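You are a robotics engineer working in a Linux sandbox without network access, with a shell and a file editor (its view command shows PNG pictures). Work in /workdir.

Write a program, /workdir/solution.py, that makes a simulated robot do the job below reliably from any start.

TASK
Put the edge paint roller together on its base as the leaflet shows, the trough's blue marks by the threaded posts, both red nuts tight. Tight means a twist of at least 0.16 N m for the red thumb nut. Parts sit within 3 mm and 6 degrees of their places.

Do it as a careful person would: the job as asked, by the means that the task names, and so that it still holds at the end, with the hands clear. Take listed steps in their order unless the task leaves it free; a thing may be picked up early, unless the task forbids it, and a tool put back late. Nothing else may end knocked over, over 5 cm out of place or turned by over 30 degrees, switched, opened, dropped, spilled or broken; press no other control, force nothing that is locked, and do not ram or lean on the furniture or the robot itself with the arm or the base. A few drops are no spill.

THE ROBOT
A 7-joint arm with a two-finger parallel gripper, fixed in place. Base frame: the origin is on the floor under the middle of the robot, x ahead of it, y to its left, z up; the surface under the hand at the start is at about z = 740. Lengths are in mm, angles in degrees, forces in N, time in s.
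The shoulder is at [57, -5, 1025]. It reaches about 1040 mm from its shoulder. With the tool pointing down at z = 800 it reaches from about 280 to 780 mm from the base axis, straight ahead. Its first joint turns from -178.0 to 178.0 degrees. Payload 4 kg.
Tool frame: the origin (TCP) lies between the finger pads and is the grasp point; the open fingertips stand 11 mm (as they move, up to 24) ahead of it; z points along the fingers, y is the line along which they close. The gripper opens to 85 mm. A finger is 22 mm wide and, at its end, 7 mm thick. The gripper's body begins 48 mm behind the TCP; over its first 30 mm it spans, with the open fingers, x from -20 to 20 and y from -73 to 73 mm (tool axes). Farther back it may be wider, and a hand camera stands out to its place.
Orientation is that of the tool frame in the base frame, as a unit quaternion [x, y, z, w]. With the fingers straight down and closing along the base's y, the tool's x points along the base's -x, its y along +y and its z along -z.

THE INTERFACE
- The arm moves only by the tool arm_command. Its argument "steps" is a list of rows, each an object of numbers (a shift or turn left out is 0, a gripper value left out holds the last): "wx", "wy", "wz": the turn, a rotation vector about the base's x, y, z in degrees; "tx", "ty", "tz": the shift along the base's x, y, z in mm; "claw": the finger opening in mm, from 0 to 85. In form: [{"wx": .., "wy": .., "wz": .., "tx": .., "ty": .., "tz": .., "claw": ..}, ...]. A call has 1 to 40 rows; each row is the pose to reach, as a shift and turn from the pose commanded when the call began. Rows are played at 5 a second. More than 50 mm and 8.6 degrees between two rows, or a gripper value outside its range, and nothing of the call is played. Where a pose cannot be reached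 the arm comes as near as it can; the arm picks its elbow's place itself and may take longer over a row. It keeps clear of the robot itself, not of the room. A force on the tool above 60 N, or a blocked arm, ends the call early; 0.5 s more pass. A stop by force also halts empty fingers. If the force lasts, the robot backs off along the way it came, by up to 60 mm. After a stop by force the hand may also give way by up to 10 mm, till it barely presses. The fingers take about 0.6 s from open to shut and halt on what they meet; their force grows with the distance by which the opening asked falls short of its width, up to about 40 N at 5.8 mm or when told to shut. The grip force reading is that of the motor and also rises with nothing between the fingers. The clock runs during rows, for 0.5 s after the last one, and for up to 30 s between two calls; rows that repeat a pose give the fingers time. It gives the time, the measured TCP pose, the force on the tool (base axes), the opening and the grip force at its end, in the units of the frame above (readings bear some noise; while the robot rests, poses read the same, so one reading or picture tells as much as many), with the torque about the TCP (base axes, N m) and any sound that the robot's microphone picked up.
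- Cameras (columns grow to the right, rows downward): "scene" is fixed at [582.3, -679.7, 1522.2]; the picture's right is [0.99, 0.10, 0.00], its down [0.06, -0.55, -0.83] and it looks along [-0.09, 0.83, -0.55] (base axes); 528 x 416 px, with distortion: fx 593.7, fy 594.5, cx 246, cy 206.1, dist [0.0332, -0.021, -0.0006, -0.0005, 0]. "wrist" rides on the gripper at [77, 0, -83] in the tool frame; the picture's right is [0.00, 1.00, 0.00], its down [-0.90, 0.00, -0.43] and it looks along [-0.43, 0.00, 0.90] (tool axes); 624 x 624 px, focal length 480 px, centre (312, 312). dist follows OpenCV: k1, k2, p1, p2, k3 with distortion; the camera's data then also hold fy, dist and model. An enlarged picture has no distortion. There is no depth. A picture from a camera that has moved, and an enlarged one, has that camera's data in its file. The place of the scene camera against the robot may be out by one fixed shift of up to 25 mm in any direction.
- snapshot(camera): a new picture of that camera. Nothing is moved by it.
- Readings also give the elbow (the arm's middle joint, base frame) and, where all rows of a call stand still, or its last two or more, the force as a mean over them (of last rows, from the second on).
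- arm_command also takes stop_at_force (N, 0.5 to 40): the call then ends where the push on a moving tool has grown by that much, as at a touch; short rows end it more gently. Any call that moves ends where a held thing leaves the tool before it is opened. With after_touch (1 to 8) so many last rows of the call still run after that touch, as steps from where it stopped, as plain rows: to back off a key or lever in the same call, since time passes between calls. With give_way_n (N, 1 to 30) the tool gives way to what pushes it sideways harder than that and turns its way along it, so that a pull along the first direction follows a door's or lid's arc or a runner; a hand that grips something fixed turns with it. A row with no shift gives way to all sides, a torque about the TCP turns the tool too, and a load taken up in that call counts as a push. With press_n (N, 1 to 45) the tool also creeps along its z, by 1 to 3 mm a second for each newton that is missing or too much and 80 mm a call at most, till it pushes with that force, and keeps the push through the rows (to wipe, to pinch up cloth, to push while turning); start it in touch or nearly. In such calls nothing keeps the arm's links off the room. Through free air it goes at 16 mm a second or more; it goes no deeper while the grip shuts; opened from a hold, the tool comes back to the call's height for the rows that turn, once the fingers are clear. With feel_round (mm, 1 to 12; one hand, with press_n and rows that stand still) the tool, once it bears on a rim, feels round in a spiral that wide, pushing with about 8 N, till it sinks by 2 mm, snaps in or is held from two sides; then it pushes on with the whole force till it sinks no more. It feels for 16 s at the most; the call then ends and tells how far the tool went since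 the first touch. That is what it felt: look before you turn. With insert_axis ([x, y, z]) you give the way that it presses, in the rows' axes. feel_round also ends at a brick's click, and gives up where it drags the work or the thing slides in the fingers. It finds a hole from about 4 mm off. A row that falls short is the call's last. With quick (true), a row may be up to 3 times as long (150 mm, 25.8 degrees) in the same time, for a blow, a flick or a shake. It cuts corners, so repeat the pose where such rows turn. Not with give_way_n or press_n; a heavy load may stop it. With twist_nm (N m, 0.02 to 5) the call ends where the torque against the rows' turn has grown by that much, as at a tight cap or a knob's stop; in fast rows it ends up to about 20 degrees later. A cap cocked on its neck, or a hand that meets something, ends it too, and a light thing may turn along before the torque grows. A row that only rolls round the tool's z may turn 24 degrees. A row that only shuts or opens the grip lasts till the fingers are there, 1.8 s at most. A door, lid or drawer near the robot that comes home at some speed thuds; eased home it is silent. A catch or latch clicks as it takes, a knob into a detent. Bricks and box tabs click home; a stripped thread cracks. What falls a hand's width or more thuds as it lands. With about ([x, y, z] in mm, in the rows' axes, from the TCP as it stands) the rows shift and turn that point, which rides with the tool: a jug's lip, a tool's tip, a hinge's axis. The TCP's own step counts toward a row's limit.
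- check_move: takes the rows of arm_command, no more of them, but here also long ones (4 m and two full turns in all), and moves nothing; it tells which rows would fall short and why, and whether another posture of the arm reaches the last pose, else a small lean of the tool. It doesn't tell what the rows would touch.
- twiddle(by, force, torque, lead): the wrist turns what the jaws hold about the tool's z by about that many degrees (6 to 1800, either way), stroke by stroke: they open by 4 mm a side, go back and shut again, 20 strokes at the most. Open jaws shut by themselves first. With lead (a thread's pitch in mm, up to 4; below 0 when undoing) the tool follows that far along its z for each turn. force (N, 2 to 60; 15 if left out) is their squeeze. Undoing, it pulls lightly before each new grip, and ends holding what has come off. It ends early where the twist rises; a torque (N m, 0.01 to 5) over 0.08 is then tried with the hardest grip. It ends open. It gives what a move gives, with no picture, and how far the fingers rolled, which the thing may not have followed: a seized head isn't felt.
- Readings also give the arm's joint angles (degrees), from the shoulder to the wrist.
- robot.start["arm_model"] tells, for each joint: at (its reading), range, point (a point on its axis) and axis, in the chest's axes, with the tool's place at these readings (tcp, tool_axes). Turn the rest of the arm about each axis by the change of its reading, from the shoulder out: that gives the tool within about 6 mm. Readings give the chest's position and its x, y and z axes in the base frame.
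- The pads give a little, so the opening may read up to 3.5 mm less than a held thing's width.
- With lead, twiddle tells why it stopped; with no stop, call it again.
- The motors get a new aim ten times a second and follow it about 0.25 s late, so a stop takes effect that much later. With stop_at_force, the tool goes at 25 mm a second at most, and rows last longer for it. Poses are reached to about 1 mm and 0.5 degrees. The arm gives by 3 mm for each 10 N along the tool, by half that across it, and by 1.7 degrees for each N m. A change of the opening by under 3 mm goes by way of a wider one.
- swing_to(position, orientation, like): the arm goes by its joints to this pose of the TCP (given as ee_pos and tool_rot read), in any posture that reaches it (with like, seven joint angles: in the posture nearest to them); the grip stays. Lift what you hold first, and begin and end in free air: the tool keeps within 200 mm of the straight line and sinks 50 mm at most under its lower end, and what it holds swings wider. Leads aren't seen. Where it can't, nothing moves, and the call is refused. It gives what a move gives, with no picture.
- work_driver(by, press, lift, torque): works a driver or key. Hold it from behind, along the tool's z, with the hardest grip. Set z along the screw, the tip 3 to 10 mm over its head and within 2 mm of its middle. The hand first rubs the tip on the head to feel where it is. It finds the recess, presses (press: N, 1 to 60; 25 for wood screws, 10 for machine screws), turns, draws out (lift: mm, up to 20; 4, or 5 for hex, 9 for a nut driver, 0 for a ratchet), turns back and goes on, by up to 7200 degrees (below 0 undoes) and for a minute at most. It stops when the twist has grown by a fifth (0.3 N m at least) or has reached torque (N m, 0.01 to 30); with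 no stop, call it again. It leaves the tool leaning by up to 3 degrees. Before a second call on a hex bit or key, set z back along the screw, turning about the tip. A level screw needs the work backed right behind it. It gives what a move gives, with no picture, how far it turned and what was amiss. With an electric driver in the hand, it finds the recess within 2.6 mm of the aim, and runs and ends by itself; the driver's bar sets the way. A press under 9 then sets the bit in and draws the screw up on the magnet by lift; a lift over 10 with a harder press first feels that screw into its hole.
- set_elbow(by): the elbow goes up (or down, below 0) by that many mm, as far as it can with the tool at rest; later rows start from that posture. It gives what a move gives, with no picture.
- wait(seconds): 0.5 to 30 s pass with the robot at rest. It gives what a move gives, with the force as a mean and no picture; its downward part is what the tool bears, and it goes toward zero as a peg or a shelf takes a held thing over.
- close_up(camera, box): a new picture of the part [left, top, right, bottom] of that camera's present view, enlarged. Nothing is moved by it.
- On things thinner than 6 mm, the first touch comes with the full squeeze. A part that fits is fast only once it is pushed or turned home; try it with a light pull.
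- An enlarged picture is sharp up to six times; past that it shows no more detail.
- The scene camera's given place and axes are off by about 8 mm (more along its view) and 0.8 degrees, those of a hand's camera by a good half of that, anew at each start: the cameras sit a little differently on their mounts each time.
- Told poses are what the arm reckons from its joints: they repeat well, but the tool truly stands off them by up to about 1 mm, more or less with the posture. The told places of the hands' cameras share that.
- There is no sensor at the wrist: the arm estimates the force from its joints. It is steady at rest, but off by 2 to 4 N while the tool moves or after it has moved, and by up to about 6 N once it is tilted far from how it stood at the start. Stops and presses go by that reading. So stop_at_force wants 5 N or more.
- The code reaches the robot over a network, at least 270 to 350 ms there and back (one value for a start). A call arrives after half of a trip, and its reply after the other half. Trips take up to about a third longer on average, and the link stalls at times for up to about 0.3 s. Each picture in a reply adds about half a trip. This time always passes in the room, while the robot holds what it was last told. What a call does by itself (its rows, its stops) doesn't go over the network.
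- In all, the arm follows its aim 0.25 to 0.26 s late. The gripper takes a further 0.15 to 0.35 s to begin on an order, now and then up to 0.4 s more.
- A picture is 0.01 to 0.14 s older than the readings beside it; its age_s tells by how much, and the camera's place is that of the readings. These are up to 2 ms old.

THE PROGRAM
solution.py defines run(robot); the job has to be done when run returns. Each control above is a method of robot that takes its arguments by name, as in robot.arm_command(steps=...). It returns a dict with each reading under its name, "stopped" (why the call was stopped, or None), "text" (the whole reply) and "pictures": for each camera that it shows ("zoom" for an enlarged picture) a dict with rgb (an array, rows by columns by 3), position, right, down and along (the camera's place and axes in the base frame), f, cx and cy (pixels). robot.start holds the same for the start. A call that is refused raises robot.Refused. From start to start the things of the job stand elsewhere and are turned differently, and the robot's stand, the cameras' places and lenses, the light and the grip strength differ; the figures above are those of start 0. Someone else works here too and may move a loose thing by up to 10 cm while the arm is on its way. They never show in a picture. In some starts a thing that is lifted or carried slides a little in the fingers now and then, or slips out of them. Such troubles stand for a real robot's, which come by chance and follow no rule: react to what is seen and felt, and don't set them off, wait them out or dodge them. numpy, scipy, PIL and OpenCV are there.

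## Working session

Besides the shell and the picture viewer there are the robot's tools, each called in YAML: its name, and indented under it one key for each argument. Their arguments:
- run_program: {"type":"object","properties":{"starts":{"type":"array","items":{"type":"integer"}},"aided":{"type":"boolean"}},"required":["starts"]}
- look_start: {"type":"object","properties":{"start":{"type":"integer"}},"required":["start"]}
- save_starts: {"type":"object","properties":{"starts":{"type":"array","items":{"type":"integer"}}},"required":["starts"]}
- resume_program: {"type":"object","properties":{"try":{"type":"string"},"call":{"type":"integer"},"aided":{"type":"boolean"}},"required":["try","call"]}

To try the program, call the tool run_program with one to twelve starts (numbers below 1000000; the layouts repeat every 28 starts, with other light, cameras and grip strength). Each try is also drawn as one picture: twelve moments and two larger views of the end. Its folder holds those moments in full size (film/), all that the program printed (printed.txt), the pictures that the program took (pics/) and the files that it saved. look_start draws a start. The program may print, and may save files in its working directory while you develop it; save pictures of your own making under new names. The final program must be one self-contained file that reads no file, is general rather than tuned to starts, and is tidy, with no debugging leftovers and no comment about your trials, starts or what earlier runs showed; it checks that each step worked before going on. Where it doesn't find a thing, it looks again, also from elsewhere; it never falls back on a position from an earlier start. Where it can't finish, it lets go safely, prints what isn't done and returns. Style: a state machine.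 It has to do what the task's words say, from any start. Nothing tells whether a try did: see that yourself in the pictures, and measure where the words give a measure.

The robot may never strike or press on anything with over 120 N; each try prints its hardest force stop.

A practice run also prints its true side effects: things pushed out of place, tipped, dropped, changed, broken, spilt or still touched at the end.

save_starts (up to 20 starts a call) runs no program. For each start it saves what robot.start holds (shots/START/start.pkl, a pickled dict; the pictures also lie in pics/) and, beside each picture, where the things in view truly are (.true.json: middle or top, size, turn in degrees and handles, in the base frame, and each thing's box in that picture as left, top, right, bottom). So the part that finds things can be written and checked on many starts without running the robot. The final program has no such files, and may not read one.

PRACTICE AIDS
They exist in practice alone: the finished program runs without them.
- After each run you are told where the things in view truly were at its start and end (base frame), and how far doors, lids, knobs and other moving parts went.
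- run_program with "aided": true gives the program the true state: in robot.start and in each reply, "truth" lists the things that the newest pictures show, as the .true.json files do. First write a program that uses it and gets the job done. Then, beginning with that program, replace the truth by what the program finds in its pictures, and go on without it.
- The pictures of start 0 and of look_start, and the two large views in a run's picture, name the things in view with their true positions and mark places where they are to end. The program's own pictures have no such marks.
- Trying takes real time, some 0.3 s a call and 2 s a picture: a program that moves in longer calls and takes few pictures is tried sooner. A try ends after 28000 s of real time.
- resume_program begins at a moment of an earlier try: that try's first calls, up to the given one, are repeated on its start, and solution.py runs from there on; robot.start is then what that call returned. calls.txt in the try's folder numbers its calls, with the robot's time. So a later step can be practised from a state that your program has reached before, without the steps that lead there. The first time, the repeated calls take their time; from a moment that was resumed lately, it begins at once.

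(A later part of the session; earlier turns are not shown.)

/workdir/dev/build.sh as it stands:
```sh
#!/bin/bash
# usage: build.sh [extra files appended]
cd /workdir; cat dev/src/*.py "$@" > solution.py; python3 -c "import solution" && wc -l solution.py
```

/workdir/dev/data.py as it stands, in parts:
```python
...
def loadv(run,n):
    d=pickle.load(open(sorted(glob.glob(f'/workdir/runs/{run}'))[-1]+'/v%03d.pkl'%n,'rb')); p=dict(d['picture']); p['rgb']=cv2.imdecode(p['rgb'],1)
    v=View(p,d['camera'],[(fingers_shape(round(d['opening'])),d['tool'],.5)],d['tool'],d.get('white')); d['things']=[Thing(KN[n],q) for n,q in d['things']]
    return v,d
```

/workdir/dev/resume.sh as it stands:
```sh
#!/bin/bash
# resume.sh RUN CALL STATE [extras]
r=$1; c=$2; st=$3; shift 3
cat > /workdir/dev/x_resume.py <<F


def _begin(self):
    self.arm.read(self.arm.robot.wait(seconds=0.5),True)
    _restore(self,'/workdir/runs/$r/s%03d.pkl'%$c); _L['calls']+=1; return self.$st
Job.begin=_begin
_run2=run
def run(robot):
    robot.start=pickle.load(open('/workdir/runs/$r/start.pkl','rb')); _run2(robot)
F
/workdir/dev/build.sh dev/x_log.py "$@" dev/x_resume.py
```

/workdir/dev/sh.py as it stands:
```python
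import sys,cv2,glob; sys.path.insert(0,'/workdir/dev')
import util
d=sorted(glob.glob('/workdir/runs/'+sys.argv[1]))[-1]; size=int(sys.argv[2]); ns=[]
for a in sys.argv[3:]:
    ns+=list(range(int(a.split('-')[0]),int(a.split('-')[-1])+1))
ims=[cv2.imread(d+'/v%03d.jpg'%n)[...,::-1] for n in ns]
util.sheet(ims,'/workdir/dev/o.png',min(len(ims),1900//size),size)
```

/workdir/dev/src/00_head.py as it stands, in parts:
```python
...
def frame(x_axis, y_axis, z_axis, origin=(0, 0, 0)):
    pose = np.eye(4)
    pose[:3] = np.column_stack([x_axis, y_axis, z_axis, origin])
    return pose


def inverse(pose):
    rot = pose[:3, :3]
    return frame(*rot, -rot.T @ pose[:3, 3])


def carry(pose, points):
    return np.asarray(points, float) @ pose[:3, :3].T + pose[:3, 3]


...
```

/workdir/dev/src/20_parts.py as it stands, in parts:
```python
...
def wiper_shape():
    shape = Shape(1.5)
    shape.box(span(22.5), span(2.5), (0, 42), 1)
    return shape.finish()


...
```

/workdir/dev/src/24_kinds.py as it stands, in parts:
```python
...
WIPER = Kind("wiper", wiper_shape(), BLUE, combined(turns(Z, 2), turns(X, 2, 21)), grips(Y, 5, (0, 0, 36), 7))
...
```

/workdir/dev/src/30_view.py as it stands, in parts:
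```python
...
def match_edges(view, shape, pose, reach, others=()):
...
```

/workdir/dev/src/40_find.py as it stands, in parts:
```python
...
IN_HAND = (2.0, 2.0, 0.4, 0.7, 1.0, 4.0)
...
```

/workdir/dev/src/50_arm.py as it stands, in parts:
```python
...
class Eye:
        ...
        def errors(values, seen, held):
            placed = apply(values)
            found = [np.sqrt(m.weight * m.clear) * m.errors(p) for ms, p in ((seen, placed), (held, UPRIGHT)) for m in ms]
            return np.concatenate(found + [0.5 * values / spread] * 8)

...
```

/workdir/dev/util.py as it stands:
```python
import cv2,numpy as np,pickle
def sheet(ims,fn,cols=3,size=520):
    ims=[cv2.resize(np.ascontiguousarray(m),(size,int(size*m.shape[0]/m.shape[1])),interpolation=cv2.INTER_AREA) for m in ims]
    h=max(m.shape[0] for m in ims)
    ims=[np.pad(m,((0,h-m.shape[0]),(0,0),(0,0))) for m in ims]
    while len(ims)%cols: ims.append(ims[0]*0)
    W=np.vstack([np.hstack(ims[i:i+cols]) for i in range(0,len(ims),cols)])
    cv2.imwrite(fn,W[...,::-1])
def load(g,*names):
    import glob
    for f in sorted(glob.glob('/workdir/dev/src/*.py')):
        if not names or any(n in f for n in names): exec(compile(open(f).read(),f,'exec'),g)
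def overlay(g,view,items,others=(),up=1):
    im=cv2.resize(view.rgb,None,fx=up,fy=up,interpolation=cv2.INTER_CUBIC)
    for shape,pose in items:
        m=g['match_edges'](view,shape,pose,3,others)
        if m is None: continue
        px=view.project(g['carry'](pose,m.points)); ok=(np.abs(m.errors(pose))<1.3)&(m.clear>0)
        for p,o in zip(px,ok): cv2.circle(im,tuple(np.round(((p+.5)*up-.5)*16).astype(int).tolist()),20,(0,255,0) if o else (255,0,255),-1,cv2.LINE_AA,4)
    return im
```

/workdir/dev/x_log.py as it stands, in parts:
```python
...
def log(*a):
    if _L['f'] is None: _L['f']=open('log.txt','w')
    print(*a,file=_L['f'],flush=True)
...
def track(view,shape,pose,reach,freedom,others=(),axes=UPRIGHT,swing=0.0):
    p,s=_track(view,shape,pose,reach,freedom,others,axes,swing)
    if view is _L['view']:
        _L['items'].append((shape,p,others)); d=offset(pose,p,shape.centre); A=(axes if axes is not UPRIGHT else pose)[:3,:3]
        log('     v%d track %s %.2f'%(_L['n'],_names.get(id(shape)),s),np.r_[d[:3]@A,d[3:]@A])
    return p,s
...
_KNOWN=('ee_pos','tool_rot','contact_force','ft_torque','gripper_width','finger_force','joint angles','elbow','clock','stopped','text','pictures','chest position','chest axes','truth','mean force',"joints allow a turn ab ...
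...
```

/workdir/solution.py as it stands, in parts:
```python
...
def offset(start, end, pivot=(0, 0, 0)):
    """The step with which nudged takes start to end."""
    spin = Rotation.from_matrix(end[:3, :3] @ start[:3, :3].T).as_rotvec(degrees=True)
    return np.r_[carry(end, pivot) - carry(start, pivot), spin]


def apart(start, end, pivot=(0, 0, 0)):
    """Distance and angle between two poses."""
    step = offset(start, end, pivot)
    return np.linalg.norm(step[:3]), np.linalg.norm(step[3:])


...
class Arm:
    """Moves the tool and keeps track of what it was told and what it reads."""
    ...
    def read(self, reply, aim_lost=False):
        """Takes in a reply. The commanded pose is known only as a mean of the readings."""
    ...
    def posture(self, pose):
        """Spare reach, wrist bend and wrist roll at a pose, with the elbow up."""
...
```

View /workdir/runs/021_start0/film.png

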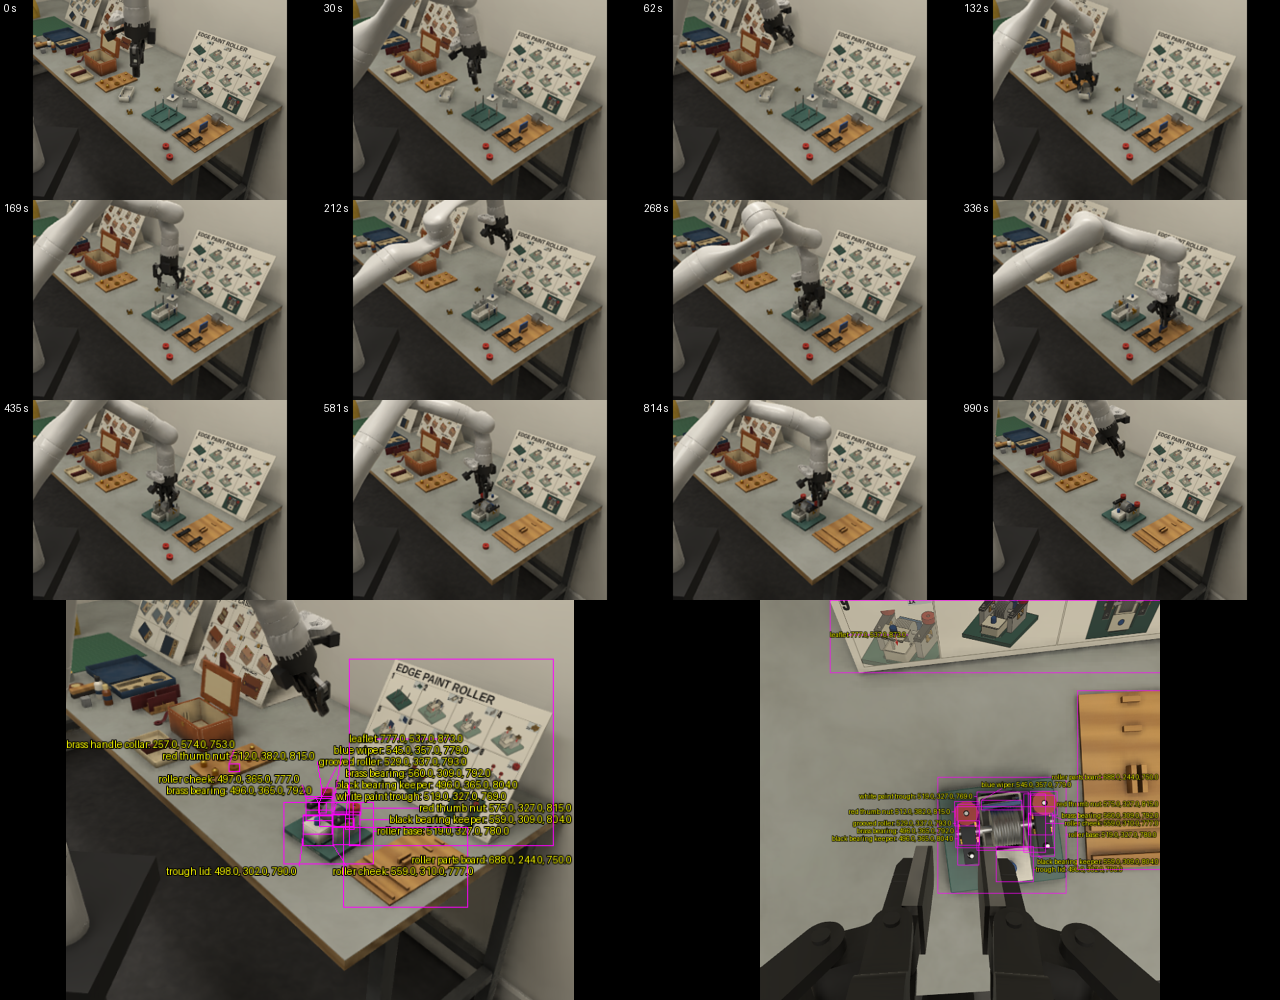

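```bash
cd /workdir; cut -c1-230 runs/021_start0/log.txt | sed -n 150,215p; grep -E "SITS|twiddle" runs/021_start0/log.txt | cut -c1-250| tail -32; ls runs/021_start0 | grep -v "^[vs][0-9]"; sed -n 57,64p runs/021_start0/calls.txt | cut -c1-400
```

```text
#119 t=327 verify [right bearing] w=27.6 
     v34 track base 0.89 [ 0.09 -0.11 -0.29 -0.06  0.    0.  ]
     v34 track bearing 0.91 [ 1.17  0.4   0.08 -0.04  0.03  0.04]
     SITS right bearing True sup 0.93 [0.84 0.11] any 0.92 [0.77 0.23] n [253]
#120 t=327 choose [right bearing] w=27.6 
     plan wiper [687.14 244.38 767.  ] 0.1s cost 3.2 w 5/21 lean 0 -> 0
#120 t=327 approach [wiper] w=27.6 
     v35 track wiper 0.94 [ 0.05 -0.45 -0.03  0.03 -0.   -0.13]
#122 t=331 grasp [wiper] w=21.2 
     #123 arm_command {'stop_at_force': 9} stop: None z 799.4 F [-1.1, -0.4, 1.1] w 21.2 0.1 {}
     #124 arm_command {} stop: None z 799.8 F [-1.0, -0.1, 0.4] w 4.8 37.1 {}
#124 t=336 transport [wiper] w=4.8 h=-10.2
#127 t=350 align [wiper] w=4.8 h=36.7
     v36 track wiper 0.98 [-1.18  5.36  0.03  0.08 -0.1  -2.65]
     v36 track base 0.94 [ 0.03 -0.58 -0.07 -0.1   0.02 -0.01]
     v36 track trough 0.95 [-0.08  0.06  0.09 -0.06 -0.01  0.04]
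#128 t=350 insert [wiper] w=4.8 h=31.1
     #129 arm_command {'stop_at_force': 7} stop: stopped in row 9: the force on the tool changed by as much as was asked; the commanded pose now lies on the row's line, as far along as the tool got z 842.5 F [-1.6, -0.6, 0.6] w 4.
     #130 arm_command {'press_n': 10, 'feel_round': 2.5, 'insert_axis': [0, 0, -1]} stop: None z 839.1 F [-2.3, 1.5, 7.8] w 4.8 37.0 {'the tool went since the first touch': [-1.2, -3.0, -3.5]}
     #131 arm_command {'press_n': 10, 'feel_round': 2.5, 'insert_axis': [0, 0, -1]} stop: None z 836.9 F [5.3, 2.6, 8.3] w 5.5 37.8 {'the tool went since the first touch': [-2.6, -0.2, -2.1]}
  TROUBLE it does not go in
#131 t=388 recover [wiper] w=5.5 h=21.5
     #132 arm_command {} stop: None z 837.6 F [5.1, 3.2, 2.6] w 5.3 36.8 {}
#132 t=389 transport [wiper] w=5.3 h=22.2
  TROUBLE the hand could not rise (the pose was not reached)
#133 t=390 recover [wiper] w=5.3 h=40.3
     #134 arm_command {} stop: None z 861.0 F [-2.6, -1.5, -0.3] w 5.3 37.5 {}
#134 t=391 transport [wiper] w=5.3 h=45.6
#136 t=395 align [wiper] w=4.8 h=37.0
     v37 track wiper 1.00 [-1.    3.8  -0.02 -0.16  0.02  5.64]
     v37 track base 0.93 [-0.06  0.27 -0.06 -0.06  0.04 -0.01]
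     v37 track trough 0.91 [ 0.67 -0.75  0.02  0.02  0.09 -0.15]
     v38 track wiper 1.00 [ 0.27 -0.24  0.12 -0.01  0.43  0.37]
     v38 track base 0.89 [ 0.04 -0.01 -0.15 -0.07  0.03  0.02]
     v38 track trough 0.95 [-0.   -0.04 -0.01  0.01 -0.    0.04]
#139 t=397 insert [wiper] w=4.8 h=35.4
     #140 arm_command {'stop_at_force': 7} stop: None z 819.8 F [-0.8, -0.5, 3.0] w 4.8 37.1 {}
#140 t=402 release [wiper] w=4.8 h=0.7
     #141 arm_command {} stop: None z 818.9 F [-0.5, 0.3, 0.3] w 10.8 0.3 {}
#142 t=405 verify [wiper] w=10.8 
     v39 track base 0.91 [ 0.07  0.14  0.   -0.08  0.02  0.03]
     v39 track wiper 0.96 [-0.1   0.11  0.01  0.21 -0.    0.66]
     SITS wiper True sup 0.95 [0.39 0.72] any 0.95 [1.2  1.43] n [138]
#143 t=405 choose [wiper] w=10.8 
     plan roller [747.89 303.3  767.54] 0.2s cost 3.7 w 30/46 lean 7 -> 0
#143 t=405 approach [roller] w=10.8 
     v40 track roller 0.77 [-0.2  -0.72  0.03 -0.    0.   -0.07]
#146 t=418 grasp [roller] w=46.0 
     #147 arm_command {'stop_at_force': 9} stop: None z 796.5 F [0.2, -1.3, 0.4] w 46.0 0.0 {}
     #148 arm_command {} stop: None z 797.0 F [-0.3, -0.2, 0.6] w 29.9 37.1 {}
#148 t=423 transport [roller] w=29.9 h=-25.4
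#150 t=429 align [roller] w=29.9 h=23.9
     v41 track roller 0.92 [ 0.39 -0.31 -0.02 -0.09  0.01 -2.54]
     v41 track base 0.76 [ 0.07  0.24 -0.1  -0.03  0.01 -0.02]
     v41 track bearing 0.84 [ 0.04 -0.02 -0.05  0.03 -0.08 -0.  ]
     v41 track bearing 0.81 [ 0.15  0.01 -0.03  0.02 -0.    0.15]
#151 t=429 insert [roller] w=29.9 h=24.3
     #152 arm_command {'stop_at_force': 7} stop: None z 822.3 F [-1.0, -1.3, 1.3] w 29.9 37.7 {}
#152 t=434 release [roller] w=29.9 h=0.1
     #153 arm_command {} stop: None z 822.3 F [-0.6, -1.1, 1.6] w 36.3 0.2 {}
#154 t=437 verify [roller] w=36.3 
     v42 track base 0.83 [-0.13 -0.1  -0.04 -0.07  0.   -0.05]
     v42 track roller 0.92 [ 0.03 -0.53  0.14  0.02  0.01 -0.05]
     SITS roller True sup 0.93 [1.21 0.34] any 0.87 [1.21 0.34] n [201]
#155 t=437 choose [roller] w=36.3 
     plan keeper [607.64 211.17 758.01] 0.1s cost 4.1 w 68/84 lean 0 -> 0
     SITS trough True sup 0.85 [0.61 0.16] any 0.83 [0.63 0.19] n [439]
     SITS left cheek True sup 0.95 [0.82 0.24] any 0.93 [0.88 0.24] n [236]
     SITS right cheek True sup 0.96 [1.16 0.2 ] any 0.93 [1.23 0.25] n [188]
     SITS left bearing True sup 0.93 [0.49 0.51] any 0.92 [0.63 0.55] n [284]
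     SITS right bearing True sup 0.93 [0.84 0.11] any 0.92 [0.77 0.23] n [253]
     SITS wiper True sup 0.95 [0.39 0.72] any 0.95 [1.2  1.43] n [138]
     SITS roller True sup 0.93 [1.21 0.34] any 0.87 [1.21 0.34] n [201]
     SITS left keeper True sup 0.94 [0.8  0.35] any 0.93 [0.79 0.58] n [143]
     SITS right keeper True sup 0.98 [0.6  0.21] any 0.98 [0.6  0.36] n [146]
     #190 twiddle {'by': 1800, 'lead': 1.0, 'torque': 0.28, 'force': 15} stop: None z 841.7 F [0.2, -0.9, -0.4] w 37.3 0.0 {'fingers rolled': 810.0, 'strokes': 6}
     #191 twiddle {'by': 1800, 'lead': 1.0, 'torque': 0.28, 'force': 15} stop: None z 839.6 F [-1.0, -1.2, -0.4] w 36.1 0.1 {'fingers rolled': 900.0, 'strokes': 6}
     #192 twiddle {'by': 1800, 'lead': 1.0, 'torque': 0.28, 'force': 15} stop: the twist at the wrist rose to the torque asked for z 838.8 F [-1.6, -0.9, -0.9] w 36.1 0.1 {'fingers rolled': 464.0, 'strokes': 5}
     #193 twiddle {'by': 1800, 'lead': 1.0, 'torque': 0.28, 'force': 15} stop: the twist at the wrist rose to the torque asked for z 839.0 F [-0.9, -1.2, -0.7] w 37.3 0.0 {'fingers rolled': 1.0, 'strokes': 2}
     SITS left nut True sup 0.99 [0.21 0.05] any 0.99 [0.31 0.23] n [82]
     #206 twiddle {'by': 1800, 'lead': 1.0, 'torque': 0.28, 'force': 15} stop: None z 840.6 F [-1.1, -0.5, 0.0] w 38.0 0.0 {'fingers rolled': 1020.0, 'strokes': 6}
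     #207 twiddle {'by': 1800, 'lead': 1.0, 'torque': 0.28, 'force': 15} stop: None z 838.5 F [-3.0, -1.1, -1.0] w 37.3 0.1 {'fingers rolled': 900.0, 'strokes': 6}
     #208 twiddle {'by': 1800, 'lead': 1.0, 'torque': 0.28, 'force': 15} stop: the twist at the wrist rose to the torque asked for z 838.0 F [-2.1, 0.1, -0.2] w 37.3 0.1 {'fingers rolled': 258.0, 'strokes': 4}
     #209 twiddle {'by': 1800, 'lead': 1.0, 'torque': 0.28, 'force': 15} stop: the twist at the wrist rose to the torque asked for z 838.2 F [-0.9, -1.3, -0.6] w 37.3 0.1 {'fingers rolled': 1.0, 'strokes': 2}
     SITS right nut True sup 0.96 [0.62 0.14] any 0.96 [0.58 0.22] n [86]
     SITS lid True sup 0.97 [0.17 0.26] any 0.96 [0.2 0.3] n [157]
     SITS trough True sup 0.93 [0.68 0.45] any 0.91 [0.9  0.57] n [232, 229]
     SITS left cheek True sup 0.96 [0.78 0.48] any 0.92 [0.82 0.73] n [117, 28]
     SITS right cheek True sup 0.97 [1.09 0.22] any 0.95 [1.12 0.69] n [43, 83]
     SITS left bearing True sup 0.85 [0.47 0.52] any 0.83 [0.17 2.39] n [99, 141]
     SITS right bearing True sup 0.91 [0.95 0.09] any 0.92 [0.99 0.37] n [142, 111]
     SITS wiper True sup 0.96 [0.41 0.56] any 0.93 [0.81 0.82] n [114, 152]
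     SITS roller True sup 0.86 [1.17 0.26] any 0.83 [1.22 0.28] n [243, 224]
     SITS left keeper True sup 0.91 [0.78 0.59] any 0.94 [1.26 2.8 ] n [114, 71]
     SITS right keeper True sup 0.97 [0.43 0.14] any 0.96 [0.68 0.71] n [88, 105]
     SITS left nut True sup 0.97 [0.25 0.04] any 0.97 [0.19 0.61] n [82, 70]
     SITS right nut True sup 0.98 [0.23 0.16] any 0.98 [0.26 0.52] n [86, 82]
     SITS lid True sup 0.95 [0.44 0.28] any 0.94 [0.46 1.31] n [177, 48]
calls.txt
film
film.png
log.txt
pics
printed.txt
solution.py
start.pkl
57 183.4 s arm_command
58 183.7 s close_up
59 189.8 s arm_command
60 190.8 s arm_command
61 191.8 s arm_command
62 193.7 s arm_command
63 194.7 s arm_command
64 195.8 s arm_command
```

```bash
cd /workdir; cat >> dev/x_log.py <<'EOF'
_read=Arm.read
def _read2(self,reply,aim_lost=False):
    aim=self.aim; _read(self,reply,aim_lost); d=apart(aim,self.pose)
    if not aim_lost and not reply['stopped'] and (d[0]>1.5 or d[1]>.8):
        log('     OFF',offset(aim,self.pose),'q',self.joints,'posture',np.array(self.posture(aim)),[l for l in reply['text'].split('\n') if l.split(':')[0] not in _KNOWN[:-1]])
Arm.read=_read2
EOF
dev/resume.sh 021_start0 58 choose; python3 - <<'EOF'
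s=open('/workdir/solution.py').read()
s=s.replace('Job.begin=_begin','Job.locate=_begin\nJob.grasp=lambda self:None')
open('/workdir/solution.py','w').write(s)
EOF
sed -i 's/Job.begin=_begin/Job.locate=_begin/' dev/resume.sh; python3 dev/sh.py 021_start0 620 36 37 38
```

```text
1769 solution.py
```

resume_program:
  try: "021_start0"
  call: 58

```text
start 0: the program ran to its end; ended at 241 s after 30 calls; force stops 0; side effects: none; picture: runs/022_start0/film.png
truly, at the start (base frame, mm): roller base middle [519.0, 326.0, 780.0], turned -41.0 degrees; white paint trough middle [326.0, 477.0, 755.0], turned 175.0 degrees; roller cheek middle [584.0, 543.0, 763.0], turned -127.0 degrees; brass bearing middle [363.0, 343.0, 748.0], turned -68.0 degrees; black bearing keeper middle [608.0, 211.0, 758.0], turned -46.0 degrees; roller cheek middle [634.0, 420.0, 763.0], turned 88.0 degrees; brass bearing middle [472.0, 547.0, 748.0], turned -131.0 degrees; black bearing keeper middle [653.0, 165.0, 758.0], turned -46.0 degrees; grooved roller middle [749.0, 303.0, 768.0], turned -46.0 degrees; blue wiper middle [688.0, 244.0, 767.0], turned 44.0 degrees; trough lid middle [552.0, 480.0, 752.0], turned 57.0 degrees; red thumb nut middle [540.0, 134.0, 747.0], turned -112.0 degrees; red thumb nut middle [558.0, 78.0, 747.0], turned 21.0 degrees
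truly, at the end (base frame, mm): roller base middle [519.0, 326.0, 780.0], turned -41.0 degrees; white paint trough middle [519.0, 327.0, 769.0], turned -41.0 degrees; roller cheek middle [584.0, 543.0, 763.0], turned -127.0 degrees; brass bearing middle [363.0, 343.0, 748.0], turned -68.0 degrees; black bearing keeper middle [608.0, 211.0, 758.0], turned -46.0 degrees; roller cheek middle [496.0, 364.0, 777.0], turned -41.0 degrees; brass bearing middle [472.0, 547.0, 748.0], turned -131.0 degrees; black bearing keeper middle [653.0, 165.0, 758.0], turned -46.0 degrees; grooved roller middle [749.0, 303.0, 768.0], turned -46.0 degrees; blue wiper middle [688.0, 244.0, 767.0], turned 44.0 degrees; trough lid middle [552.0, 480.0, 752.0], turned 57.0 degrees; red thumb nut middle [540.0, 134.0, 747.0], turned -112.0 degrees; red thumb nut middle [558.0, 78.0, 747.0], turned 21.0 degrees; leaflet middle [777.0, 537.0, 873.0], turned -42.0 degrees; brass corner stud middle [321.0, 647.0, 753.0], turned -45.0 degrees; brass corner stud middle [290.0, 615.0, 753.0], turned -45.0 degrees
right cheek: the arm was stopped on its way (the pose was not reached)
right cheek: the arm was stopped on its way (the pose was not reached)
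right cheek: the arm was stopped on its way (the pose was not reached)
right cheek: the arm was stopped on its way (the pose was not reached)
right cheek: the arm was stopped on its way (the pose was not reached)
right cheek: the arm was stopped on its way (the pose was not reached)
right cheek: the arm was stopped on its way (the pose was not reached)
Not done: right cheek, left bearing, right bearing, wiper, roller, left keeper, right keeper, left nut, right nut, lid
```

View /workdir/dev/o.png

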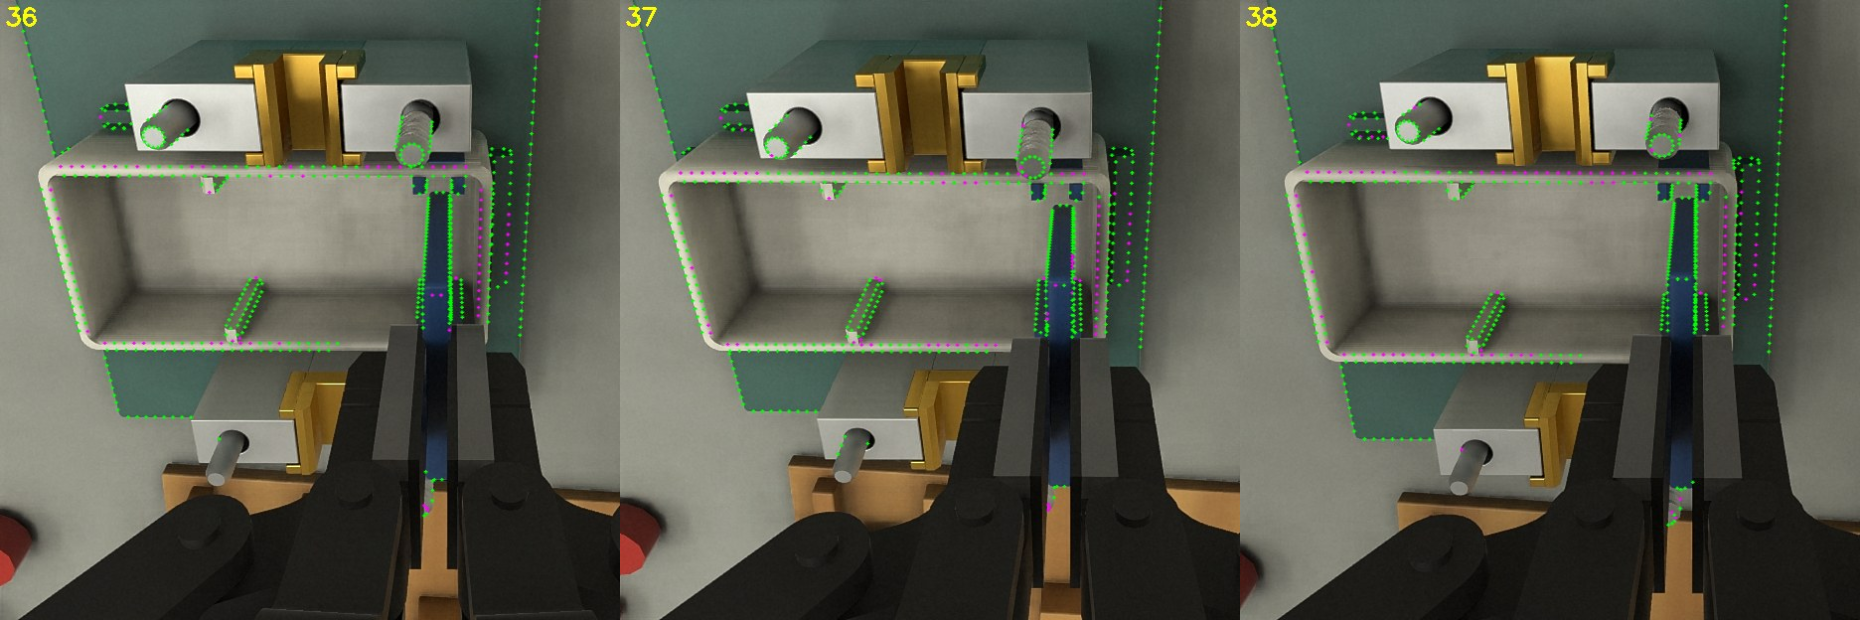

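```bash
cd /workdir; grep OFF runs/022_start0/log.txt | cut -c1-500; cat > dev/t_wip.py <<'EOF'
exec(open('/workdir/dev/data.py').read())
for run,n in (('021_start0',36),('021_start0',37),('021_start0',38)):
    v,d=loadv(run,n); sh=WIPER.shape
    p,s=track(v,sh,v.tool@d['held'],12,IN_HAND,(),v.tool@frame(X,Z,-Y),20)
    s2=wiper_shape(); short=np.abs(s2.samples[:,4])>.9
    s2.samples=np.vstack([s2.samples[~short][::3]]+[s2.samples[short]]*6)
    p2,s_=track(v,s2,v.tool@d['held'],12,IN_HAND,(),v.tool@frame(X,Z,-Y),20)
    for q in (p,p2):
        h=inverse(v.tool)@q; m=match_edges(v,sh,q,4); k=np.abs(sh.samples[m.index,4])>.9
        print(n,carry(h,(0,0,0)),h[:3,2],m.points[k][:,[0,2]].round(1).tolist(),m.errors(q)[k],m.clear[k])
EOF
python3 dev/t_wip.py; grep -n -A3 "align \[wiper" runs/021_start5/log.txt | cut -c1-200; grep -E "feel|TROUB|stop: s" runs/021_start5/log.txt | cut -c1-250
```

```text
     OFF [-2.17 -5.57 42.95 -0.22  0.18 -2.61] q [ 39.2  75.3 -65.5  17.5  63.   89.8 175.5] posture [  13.61   78.83 -172.27] ['out of reach, approached as far as the arm can: row 19 (row 19: joint 7 at its end (1 is at the shoulder); short by 4.0 mm and 2.0 degrees)', "joints allow a turn about the tool's z of: [350.0, 0.0]"]
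     OFF [ -10.7    59.12 -118.26  -23.71  -35.97  162.36] q [  40.9   76.3 -102.4   13.5   99.4   98.1  175.7] posture [57.58 70.27 25.94] ['out of reach, approached as far as the arm can: row 3 (row 3: joint 7 at its end (1 is at the shoulder); short by 21.0 mm and 1.0 degrees)', "joints allow a turn about the tool's z of: [350.0, 0.0]"]
     OFF [-11.85  57.25 -76.26 -25.44 -38.28 161.73] q [  40.6   72.9 -101.4   13.9   97.7   99.2  175.3] posture [57.37 70.4  25.83] ['out of reach, approached as far as the arm can: row 3 (row 3: joint 7 at its end (1 is at the shoulder); short by 20.0 mm and 1.0 degrees)', "joints allow a turn about the tool's z of: [350.0, 0.0]"]
     OFF [-13.47  56.68 -69.96 -25.79 -37.97 161.73] q [  40.1   72.4 -101.1   15.3   97.4   99.5  174.4] posture [56.18 70.93 25.71] ['out of reach, approached as far as the arm can: row 1 (row 1: joint 7 at its end (1 is at the shoulder); short by 17.0 mm and 0.0 degrees)', "joints allow a turn about the tool's z of: [350.0, 0.0]"]
     OFF [-14.26  56.64 -58.16 -25.85 -38.19 161.66] q [  41.5   71.2 -100.6   12.2   97.3  100.   176.2] posture [56.34 70.9  25.72] ['out of reach, approached as far as the arm can: row 1 (row 1: joint 7 at its end (1 is at the shoulder); short by 9.0 mm and 0.0 degrees)', "joints allow a turn about the tool's z of: [350.0, 0.0]"]
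     OFF [-0.5  -1.4  -0.6   0.05 -0.1  -0.  ] q [  41.5   70.8 -100.4   12.    97.1  100.3  176.3] posture [   3.     94.44 -175.78] ["joints allow a turn about the tool's z of: [350.0, 0.0]"]
     OFF [-14.69  54.38 -44.56 -26.41 -39.11 161.42] q [  40.8   70.2 -100.4   13.4   96.6  100.4  175.5] posture [56.4  70.92 25.71] ['out of reach, approached as far as the arm can: row 1 (row 1: joint 7 at its end (1 is at the shoulder); short by 10.0 mm and 0.0 degrees)', "joints allow a turn about the tool's z of: [350.0, 0.0]"]
     OFF [-16.76  54.29 -20.16 -27.97 -40.38 160.47] q [ 40.6  68.2 -99.8  14.1  95.9 100.7 174.5] posture [56.19 71.04 25.68] ['out of reach, approached as far as the arm can: row 2 (row 2: joint 7 at its end (1 is at the shoulder); short by 8.0 mm and 0.0 degrees)', "joints allow a turn about the tool's z of: [350.0, 0.0]"]
36 [-0.21 -0.06 58.96] [-0.05  0.   -1.  ] [[22.2, 41.7], [22.2, 41.7], [-22.2, 41.7], [-22.2, 41.7], [-22.4, 0.6], [-22.4, 0.6]] [0.57 0.41 4.5  4.5  0.77 0.75] [0.83 0.88 0.   0.   0.91 0.91]
36 [-0.07 -0.06 58.01] [-0.01  0.   -1.  ] [[22.2, 41.7], [22.2, 41.7], [-22.2, 41.7], [-22.2, 41.7], [-22.4, 0.6], [-22.4, 0.6]] [-0.15  0.14  0.22 -0.22  0.02 -0.02] [0.83 0.88 0.59 0.61 0.91 0.91]
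37 [-3.28  0.02 62.75] [ 0.05 -0.   -1.  ] [[22.3, 41.7], [22.3, 41.7], [-22.2, 41.7], [-22.2, 41.7], [-22.4, 0.7], [-22.4, 0.7]] [ 0.09  0.06 -1.13  1.6   0.58  0.59] [0.91 0.91 0.5  0.52 0.9  0.91]
37 [-2.94 -0.07 61.89] [ 0.07 -0.   -1.  ] [[22.3, 41.6], [22.3, 41.6], [-22.2, 41.7], [-22.2, 41.7], [-22.4, 0.7], [-22.4, 0.7]] [ 0.01 -0.03  0.07 -0.08  0.   -0.01] [0.9  0.91 0.59 0.65 0.91 0.91]
38 [-3.15 -0.1  62.5 ] [ 0.06 -0.   -1.  ] [[22.3, 41.7], [22.3, 41.7], [-22.2, 41.7], [-22.2, 41.7], [-22.4, 0.7], [-22.4, 0.7]] [0.08 0.06 0.12 0.09 0.17 0.12] [0.89 0.9  0.58 0.64 0.91 0.91]
38 [-3.08 -0.07 62.42] [ 0.06 -0.   -1.  ] [[22.3, 41.7], [22.3, 41.7], [-22.2, 41.7], [-22.2, 41.7], [-22.4, 0.7], [-22.4, 0.7]] [ 0.03  0.    0.05  0.05  0.04 -0.01] [0.89 0.91 0.59 0.64 0.91 0.91]
123:#100 t=296 align [wiper] w=4.8 h=37.0
124-     v34 track wiper 0.96 [-0.67 -0.32 -0.04  0.33 -0.29  0.88]
125-     v34 track base 0.81 [ 0.31 -0.12 -0.26 -0.02  0.04 -0.06]
126-     v34 track trough 0.91 [-0.04  0.09  0.09 -0.08  0.14 -0.06]
     #137 arm_command {'stop_at_force': 7} stop: stopped in row 16: the force on the tool changed by as much as was asked; the commanded pose now lies on the row's line, as far along as the tool got z 821.2 F [0.9, -2.5, 2.7] w 67.8 39.3 {'stopped in
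     #138 arm_command {'press_n': 10, 'feel_round': 2.5, 'insert_axis': [0, 0, -1]} stop: stopped in row 2: it sank and bears again, or is held from two sides; the commanded pose is now the measured one z 817.3 F [0.0, -3.2, 2.5] w 67.8 39.4 {'the to
     #150 arm_command {'stop_at_force': 7} stop: stopped in row 13: the force on the tool changed by as much as was asked; the commanded pose now lies on the row's line, as far along as the tool got z 840.8 F [-0.9, -1.6, 3.1] w 25.9 40.9 {'stopped i
     #168 arm_command {'stop_at_force': 7} stop: stopped in row 13: the force on the tool changed by as much as was asked; the commanded pose now lies on the row's line, as far along as the tool got z 841.1 F [0.6, -1.5, 3.0] w 25.9 42.5 {'stopped in
```

```bash
cd /workdir; cat dev/t_plan.py; cat dev/util.py; ls shots | tr '\n' ' '; ls shots/1 shots/1/pics; python3 - <<'EOF'
import json
t=json.load(open('/workdir/shots/1/pics/000_scene.true.json'))
t=t if isinstance(t,list) else t['things']
for x in t:
    if x['name'] in('leaflet',) or x['foot_top_z'][1]>790: print(x)
EOF
```

```text
from data import *
K=[BASE,TROUGH,CHEEK,BEARING,KEEPER,CHEEK,BEARING,KEEPER,ROLLER,WIPER,LID,NUT,NUT]
for s in range(28):
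    st=pickle.load(open(f'/workdir/shots/{s}/start.pkl','rb'))
    class R: start=st
    arm=Arm(R); pl=Planner(arm,740)
    T=json.load(open(sorted(glob.glob(f'/workdir/shots/{s}/pics/*scene*.true.json'))[0]))['things']
    th=[Thing(k,tpose(t)) for k,t in zip(K,T)]; th.append(Thing(BOARD,shift(*T[9]['centre'][:2],740)@turn(T[8]['yaw']*Z)))
    loose=th[1:13]; o=[]; t0=time.time()
    for seat in SEATS:
        t=[x for x in loose if x.kind is seat.kind][0]; loose.remove(t)
        p=pl.best(t,[th[0].pose@seat.pose@y for y in t.kind.symmetries],th)
        if p is not None and p.cost<7: pass
        elif p is None: o.append(seat.kind.name[:2]+':NONE')
        else:
            a=pl.taking_pose(t,p.grip); b=p.goal@p.grip.pose
            l=[round(np.degrees(np.arccos(min(1,-x[2,2])))) for x in (a,b)]
            o.append('%s:%d+%d%s c%.0f'%(seat.kind.name[:2],p.grip.width,p.opening-p.grip.width+.1,' L%d/%d'%tuple(l) if max(l) else '',p.cost))
        t.pose=th[0].pose@seat.pose
    print(s,'|'.join(o),'%.1fs'%(time.time()-t0))
import cv2,numpy as np,pickle
def sheet(ims,fn,cols=3,size=520):
    ims=[cv2.resize(np.ascontiguousarray(m),(size,int(size*m.shape[0]/m.shape[1])),interpolation=cv2.INTER_AREA) for m in ims]
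    h=max(m.shape[0] for m in ims)
    ims=[np.pad(m,((0,h-m.shape[0]),(0,0),(0,0))) for m in ims]
    while len(ims)%cols: ims.append(ims[0]*0)
    W=np.vstack([np.hstack(ims[i:i+cols]) for i in range(0,len(ims),cols)])
    cv2.imwrite(fn,W[...,::-1])
def load(g,*names):
    import glob
    for f in sorted(glob.glob('/workdir/dev/src/*.py')):
        if not names or any(n in f for n in names): exec(compile(open(f).read(),f,'exec'),g)
def overlay(g,view,items,others=(),up=1):
    im=cv2.resize(view.rgb,None,fx=up,fy=up,interpolation=cv2.INTER_CUBIC)
    for shape,pose in items:
        m=g['match_edges'](view,shape,pose,3,others)
        if m is None: continue
        px=view.project(g['carry'](pose,m.points)); ok=(np.abs(m.errors(pose))<1.3)&(m.clear>0)
        for p,o in zip(px,ok): cv2.circle(im,tuple(np.round(((p+.5)*up-.5)*16).astype(int).tolist()),20,(0,255,0) if o else (255,0,255),-1,cv2.LINE_AA,4)
    return im
0 1 10 11 12 13 14 15 16 17 18 19 2 20 21 22 23 24 25 26 27 3 4 5 6 7 8 9 shots/1:
pics
start.pkl

shots/1/pics:
000_scene.json
000_scene.png
000_scene.true.json
000_wrist.json
000_wrist.png
000_wrist.true.json
{'name': 'roller base', 'centre': [545.0, 138.0, 780.0], 'size': [150.0, 132.0, 81.0], 'yaw': -47.0, 'tilt': 0, 'foot_top_z': [740.0, 821.0], 'box': [248, 205, 333, 283]}
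```

```bash
cd /workdir; python3 - <<'EOF'
import json,glob,pickle
for s in range(28):
    seen={}
    for f in glob.glob(f'/workdir/shots/{s}/pics/*.true.json'):
        for x in json.load(open(f))['things']: seen[x['name']]=x
    b=seen['roller base']; l=seen.get('leaflet')
    print(s,b['centre'][:2],b['yaw'],l and (l['centre'],l['size'],l['yaw']),[(n,x['centre'],x['size']) for n,x in seen.items() if x['foot_top_z'][1]>800 and n not in('leaflet','roller base')][:3])
for f in glob.glob('/workdir/runs/*/survey.pkl'):
    r=pickle.load(open(f,'rb')); print(f,[x for x in r['truth'] if x['name']=='leaflet'])
EOF
```

```text
0 [519.0, 326.0] -41.0 None []
1 [545.0, 138.0] -47.0 None []
2 [508.0, 337.0] 120.0 None []
3 [435.0, 363.0] -48.0 None []
4 [597.0, 287.0] -47.0 None []
5 [587.0, 222.0] -52.0 None []
6 [663.0, 264.0] -48.0 None []
7 [536.0, 286.0] -53.0 None []
8 [548.0, 296.0] -48.0 None []
9 [530.0, 224.0] -69.0 None []
10 [476.0, 345.0] 147.0 None []
11 [600.0, 262.0] -44.0 None []
12 [586.0, 413.0] -49.0 None []
13 [550.0, 359.0] 41.0 None []
14 [592.0, 265.0] -46.0 None []
15 [590.0, 262.0] -50.0 None []
16 [585.0, 213.0] -43.0 None []
17 [475.0, 310.0] -45.0 None []
18 [537.0, 286.0] -35.0 None []
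19 [478.0, 317.0] -46.0 None []Traceback (most recent call last):
  File "<stdin>", line 7, in <module>
KeyError: 'foot_top_z'
```

```bash
cd /workdir; grep -E "track roller|cands roller" runs/021_start5/log.txt | cut -c1-150; python3 dev/sh.py 021_start0 620 17 40 41
```

```text
     cands roller 1 8.3s [('0.69', 2, 818, 156, 767), ('0.66', 1, 891, 297, 762), ('0.63', 2, 819, 156, 762), ('0.56', 2, 813, 152, 775), ('0.50', 1, 
     v17 track roller 0.77 [-0.65  0.88 -0.08 -0.    0.    0.38]
     v36 track roller 0.83 [ 0.09 -0.06  0.27  0.    0.01 -0.01]
     v37 track roller 0.91 [ 0.06 -0.15  0.02  0.03  0.06  8.06]
     v38 track roller 0.90 [-0.49  0.35  0.03  0.02 -0.03 -0.08]
```

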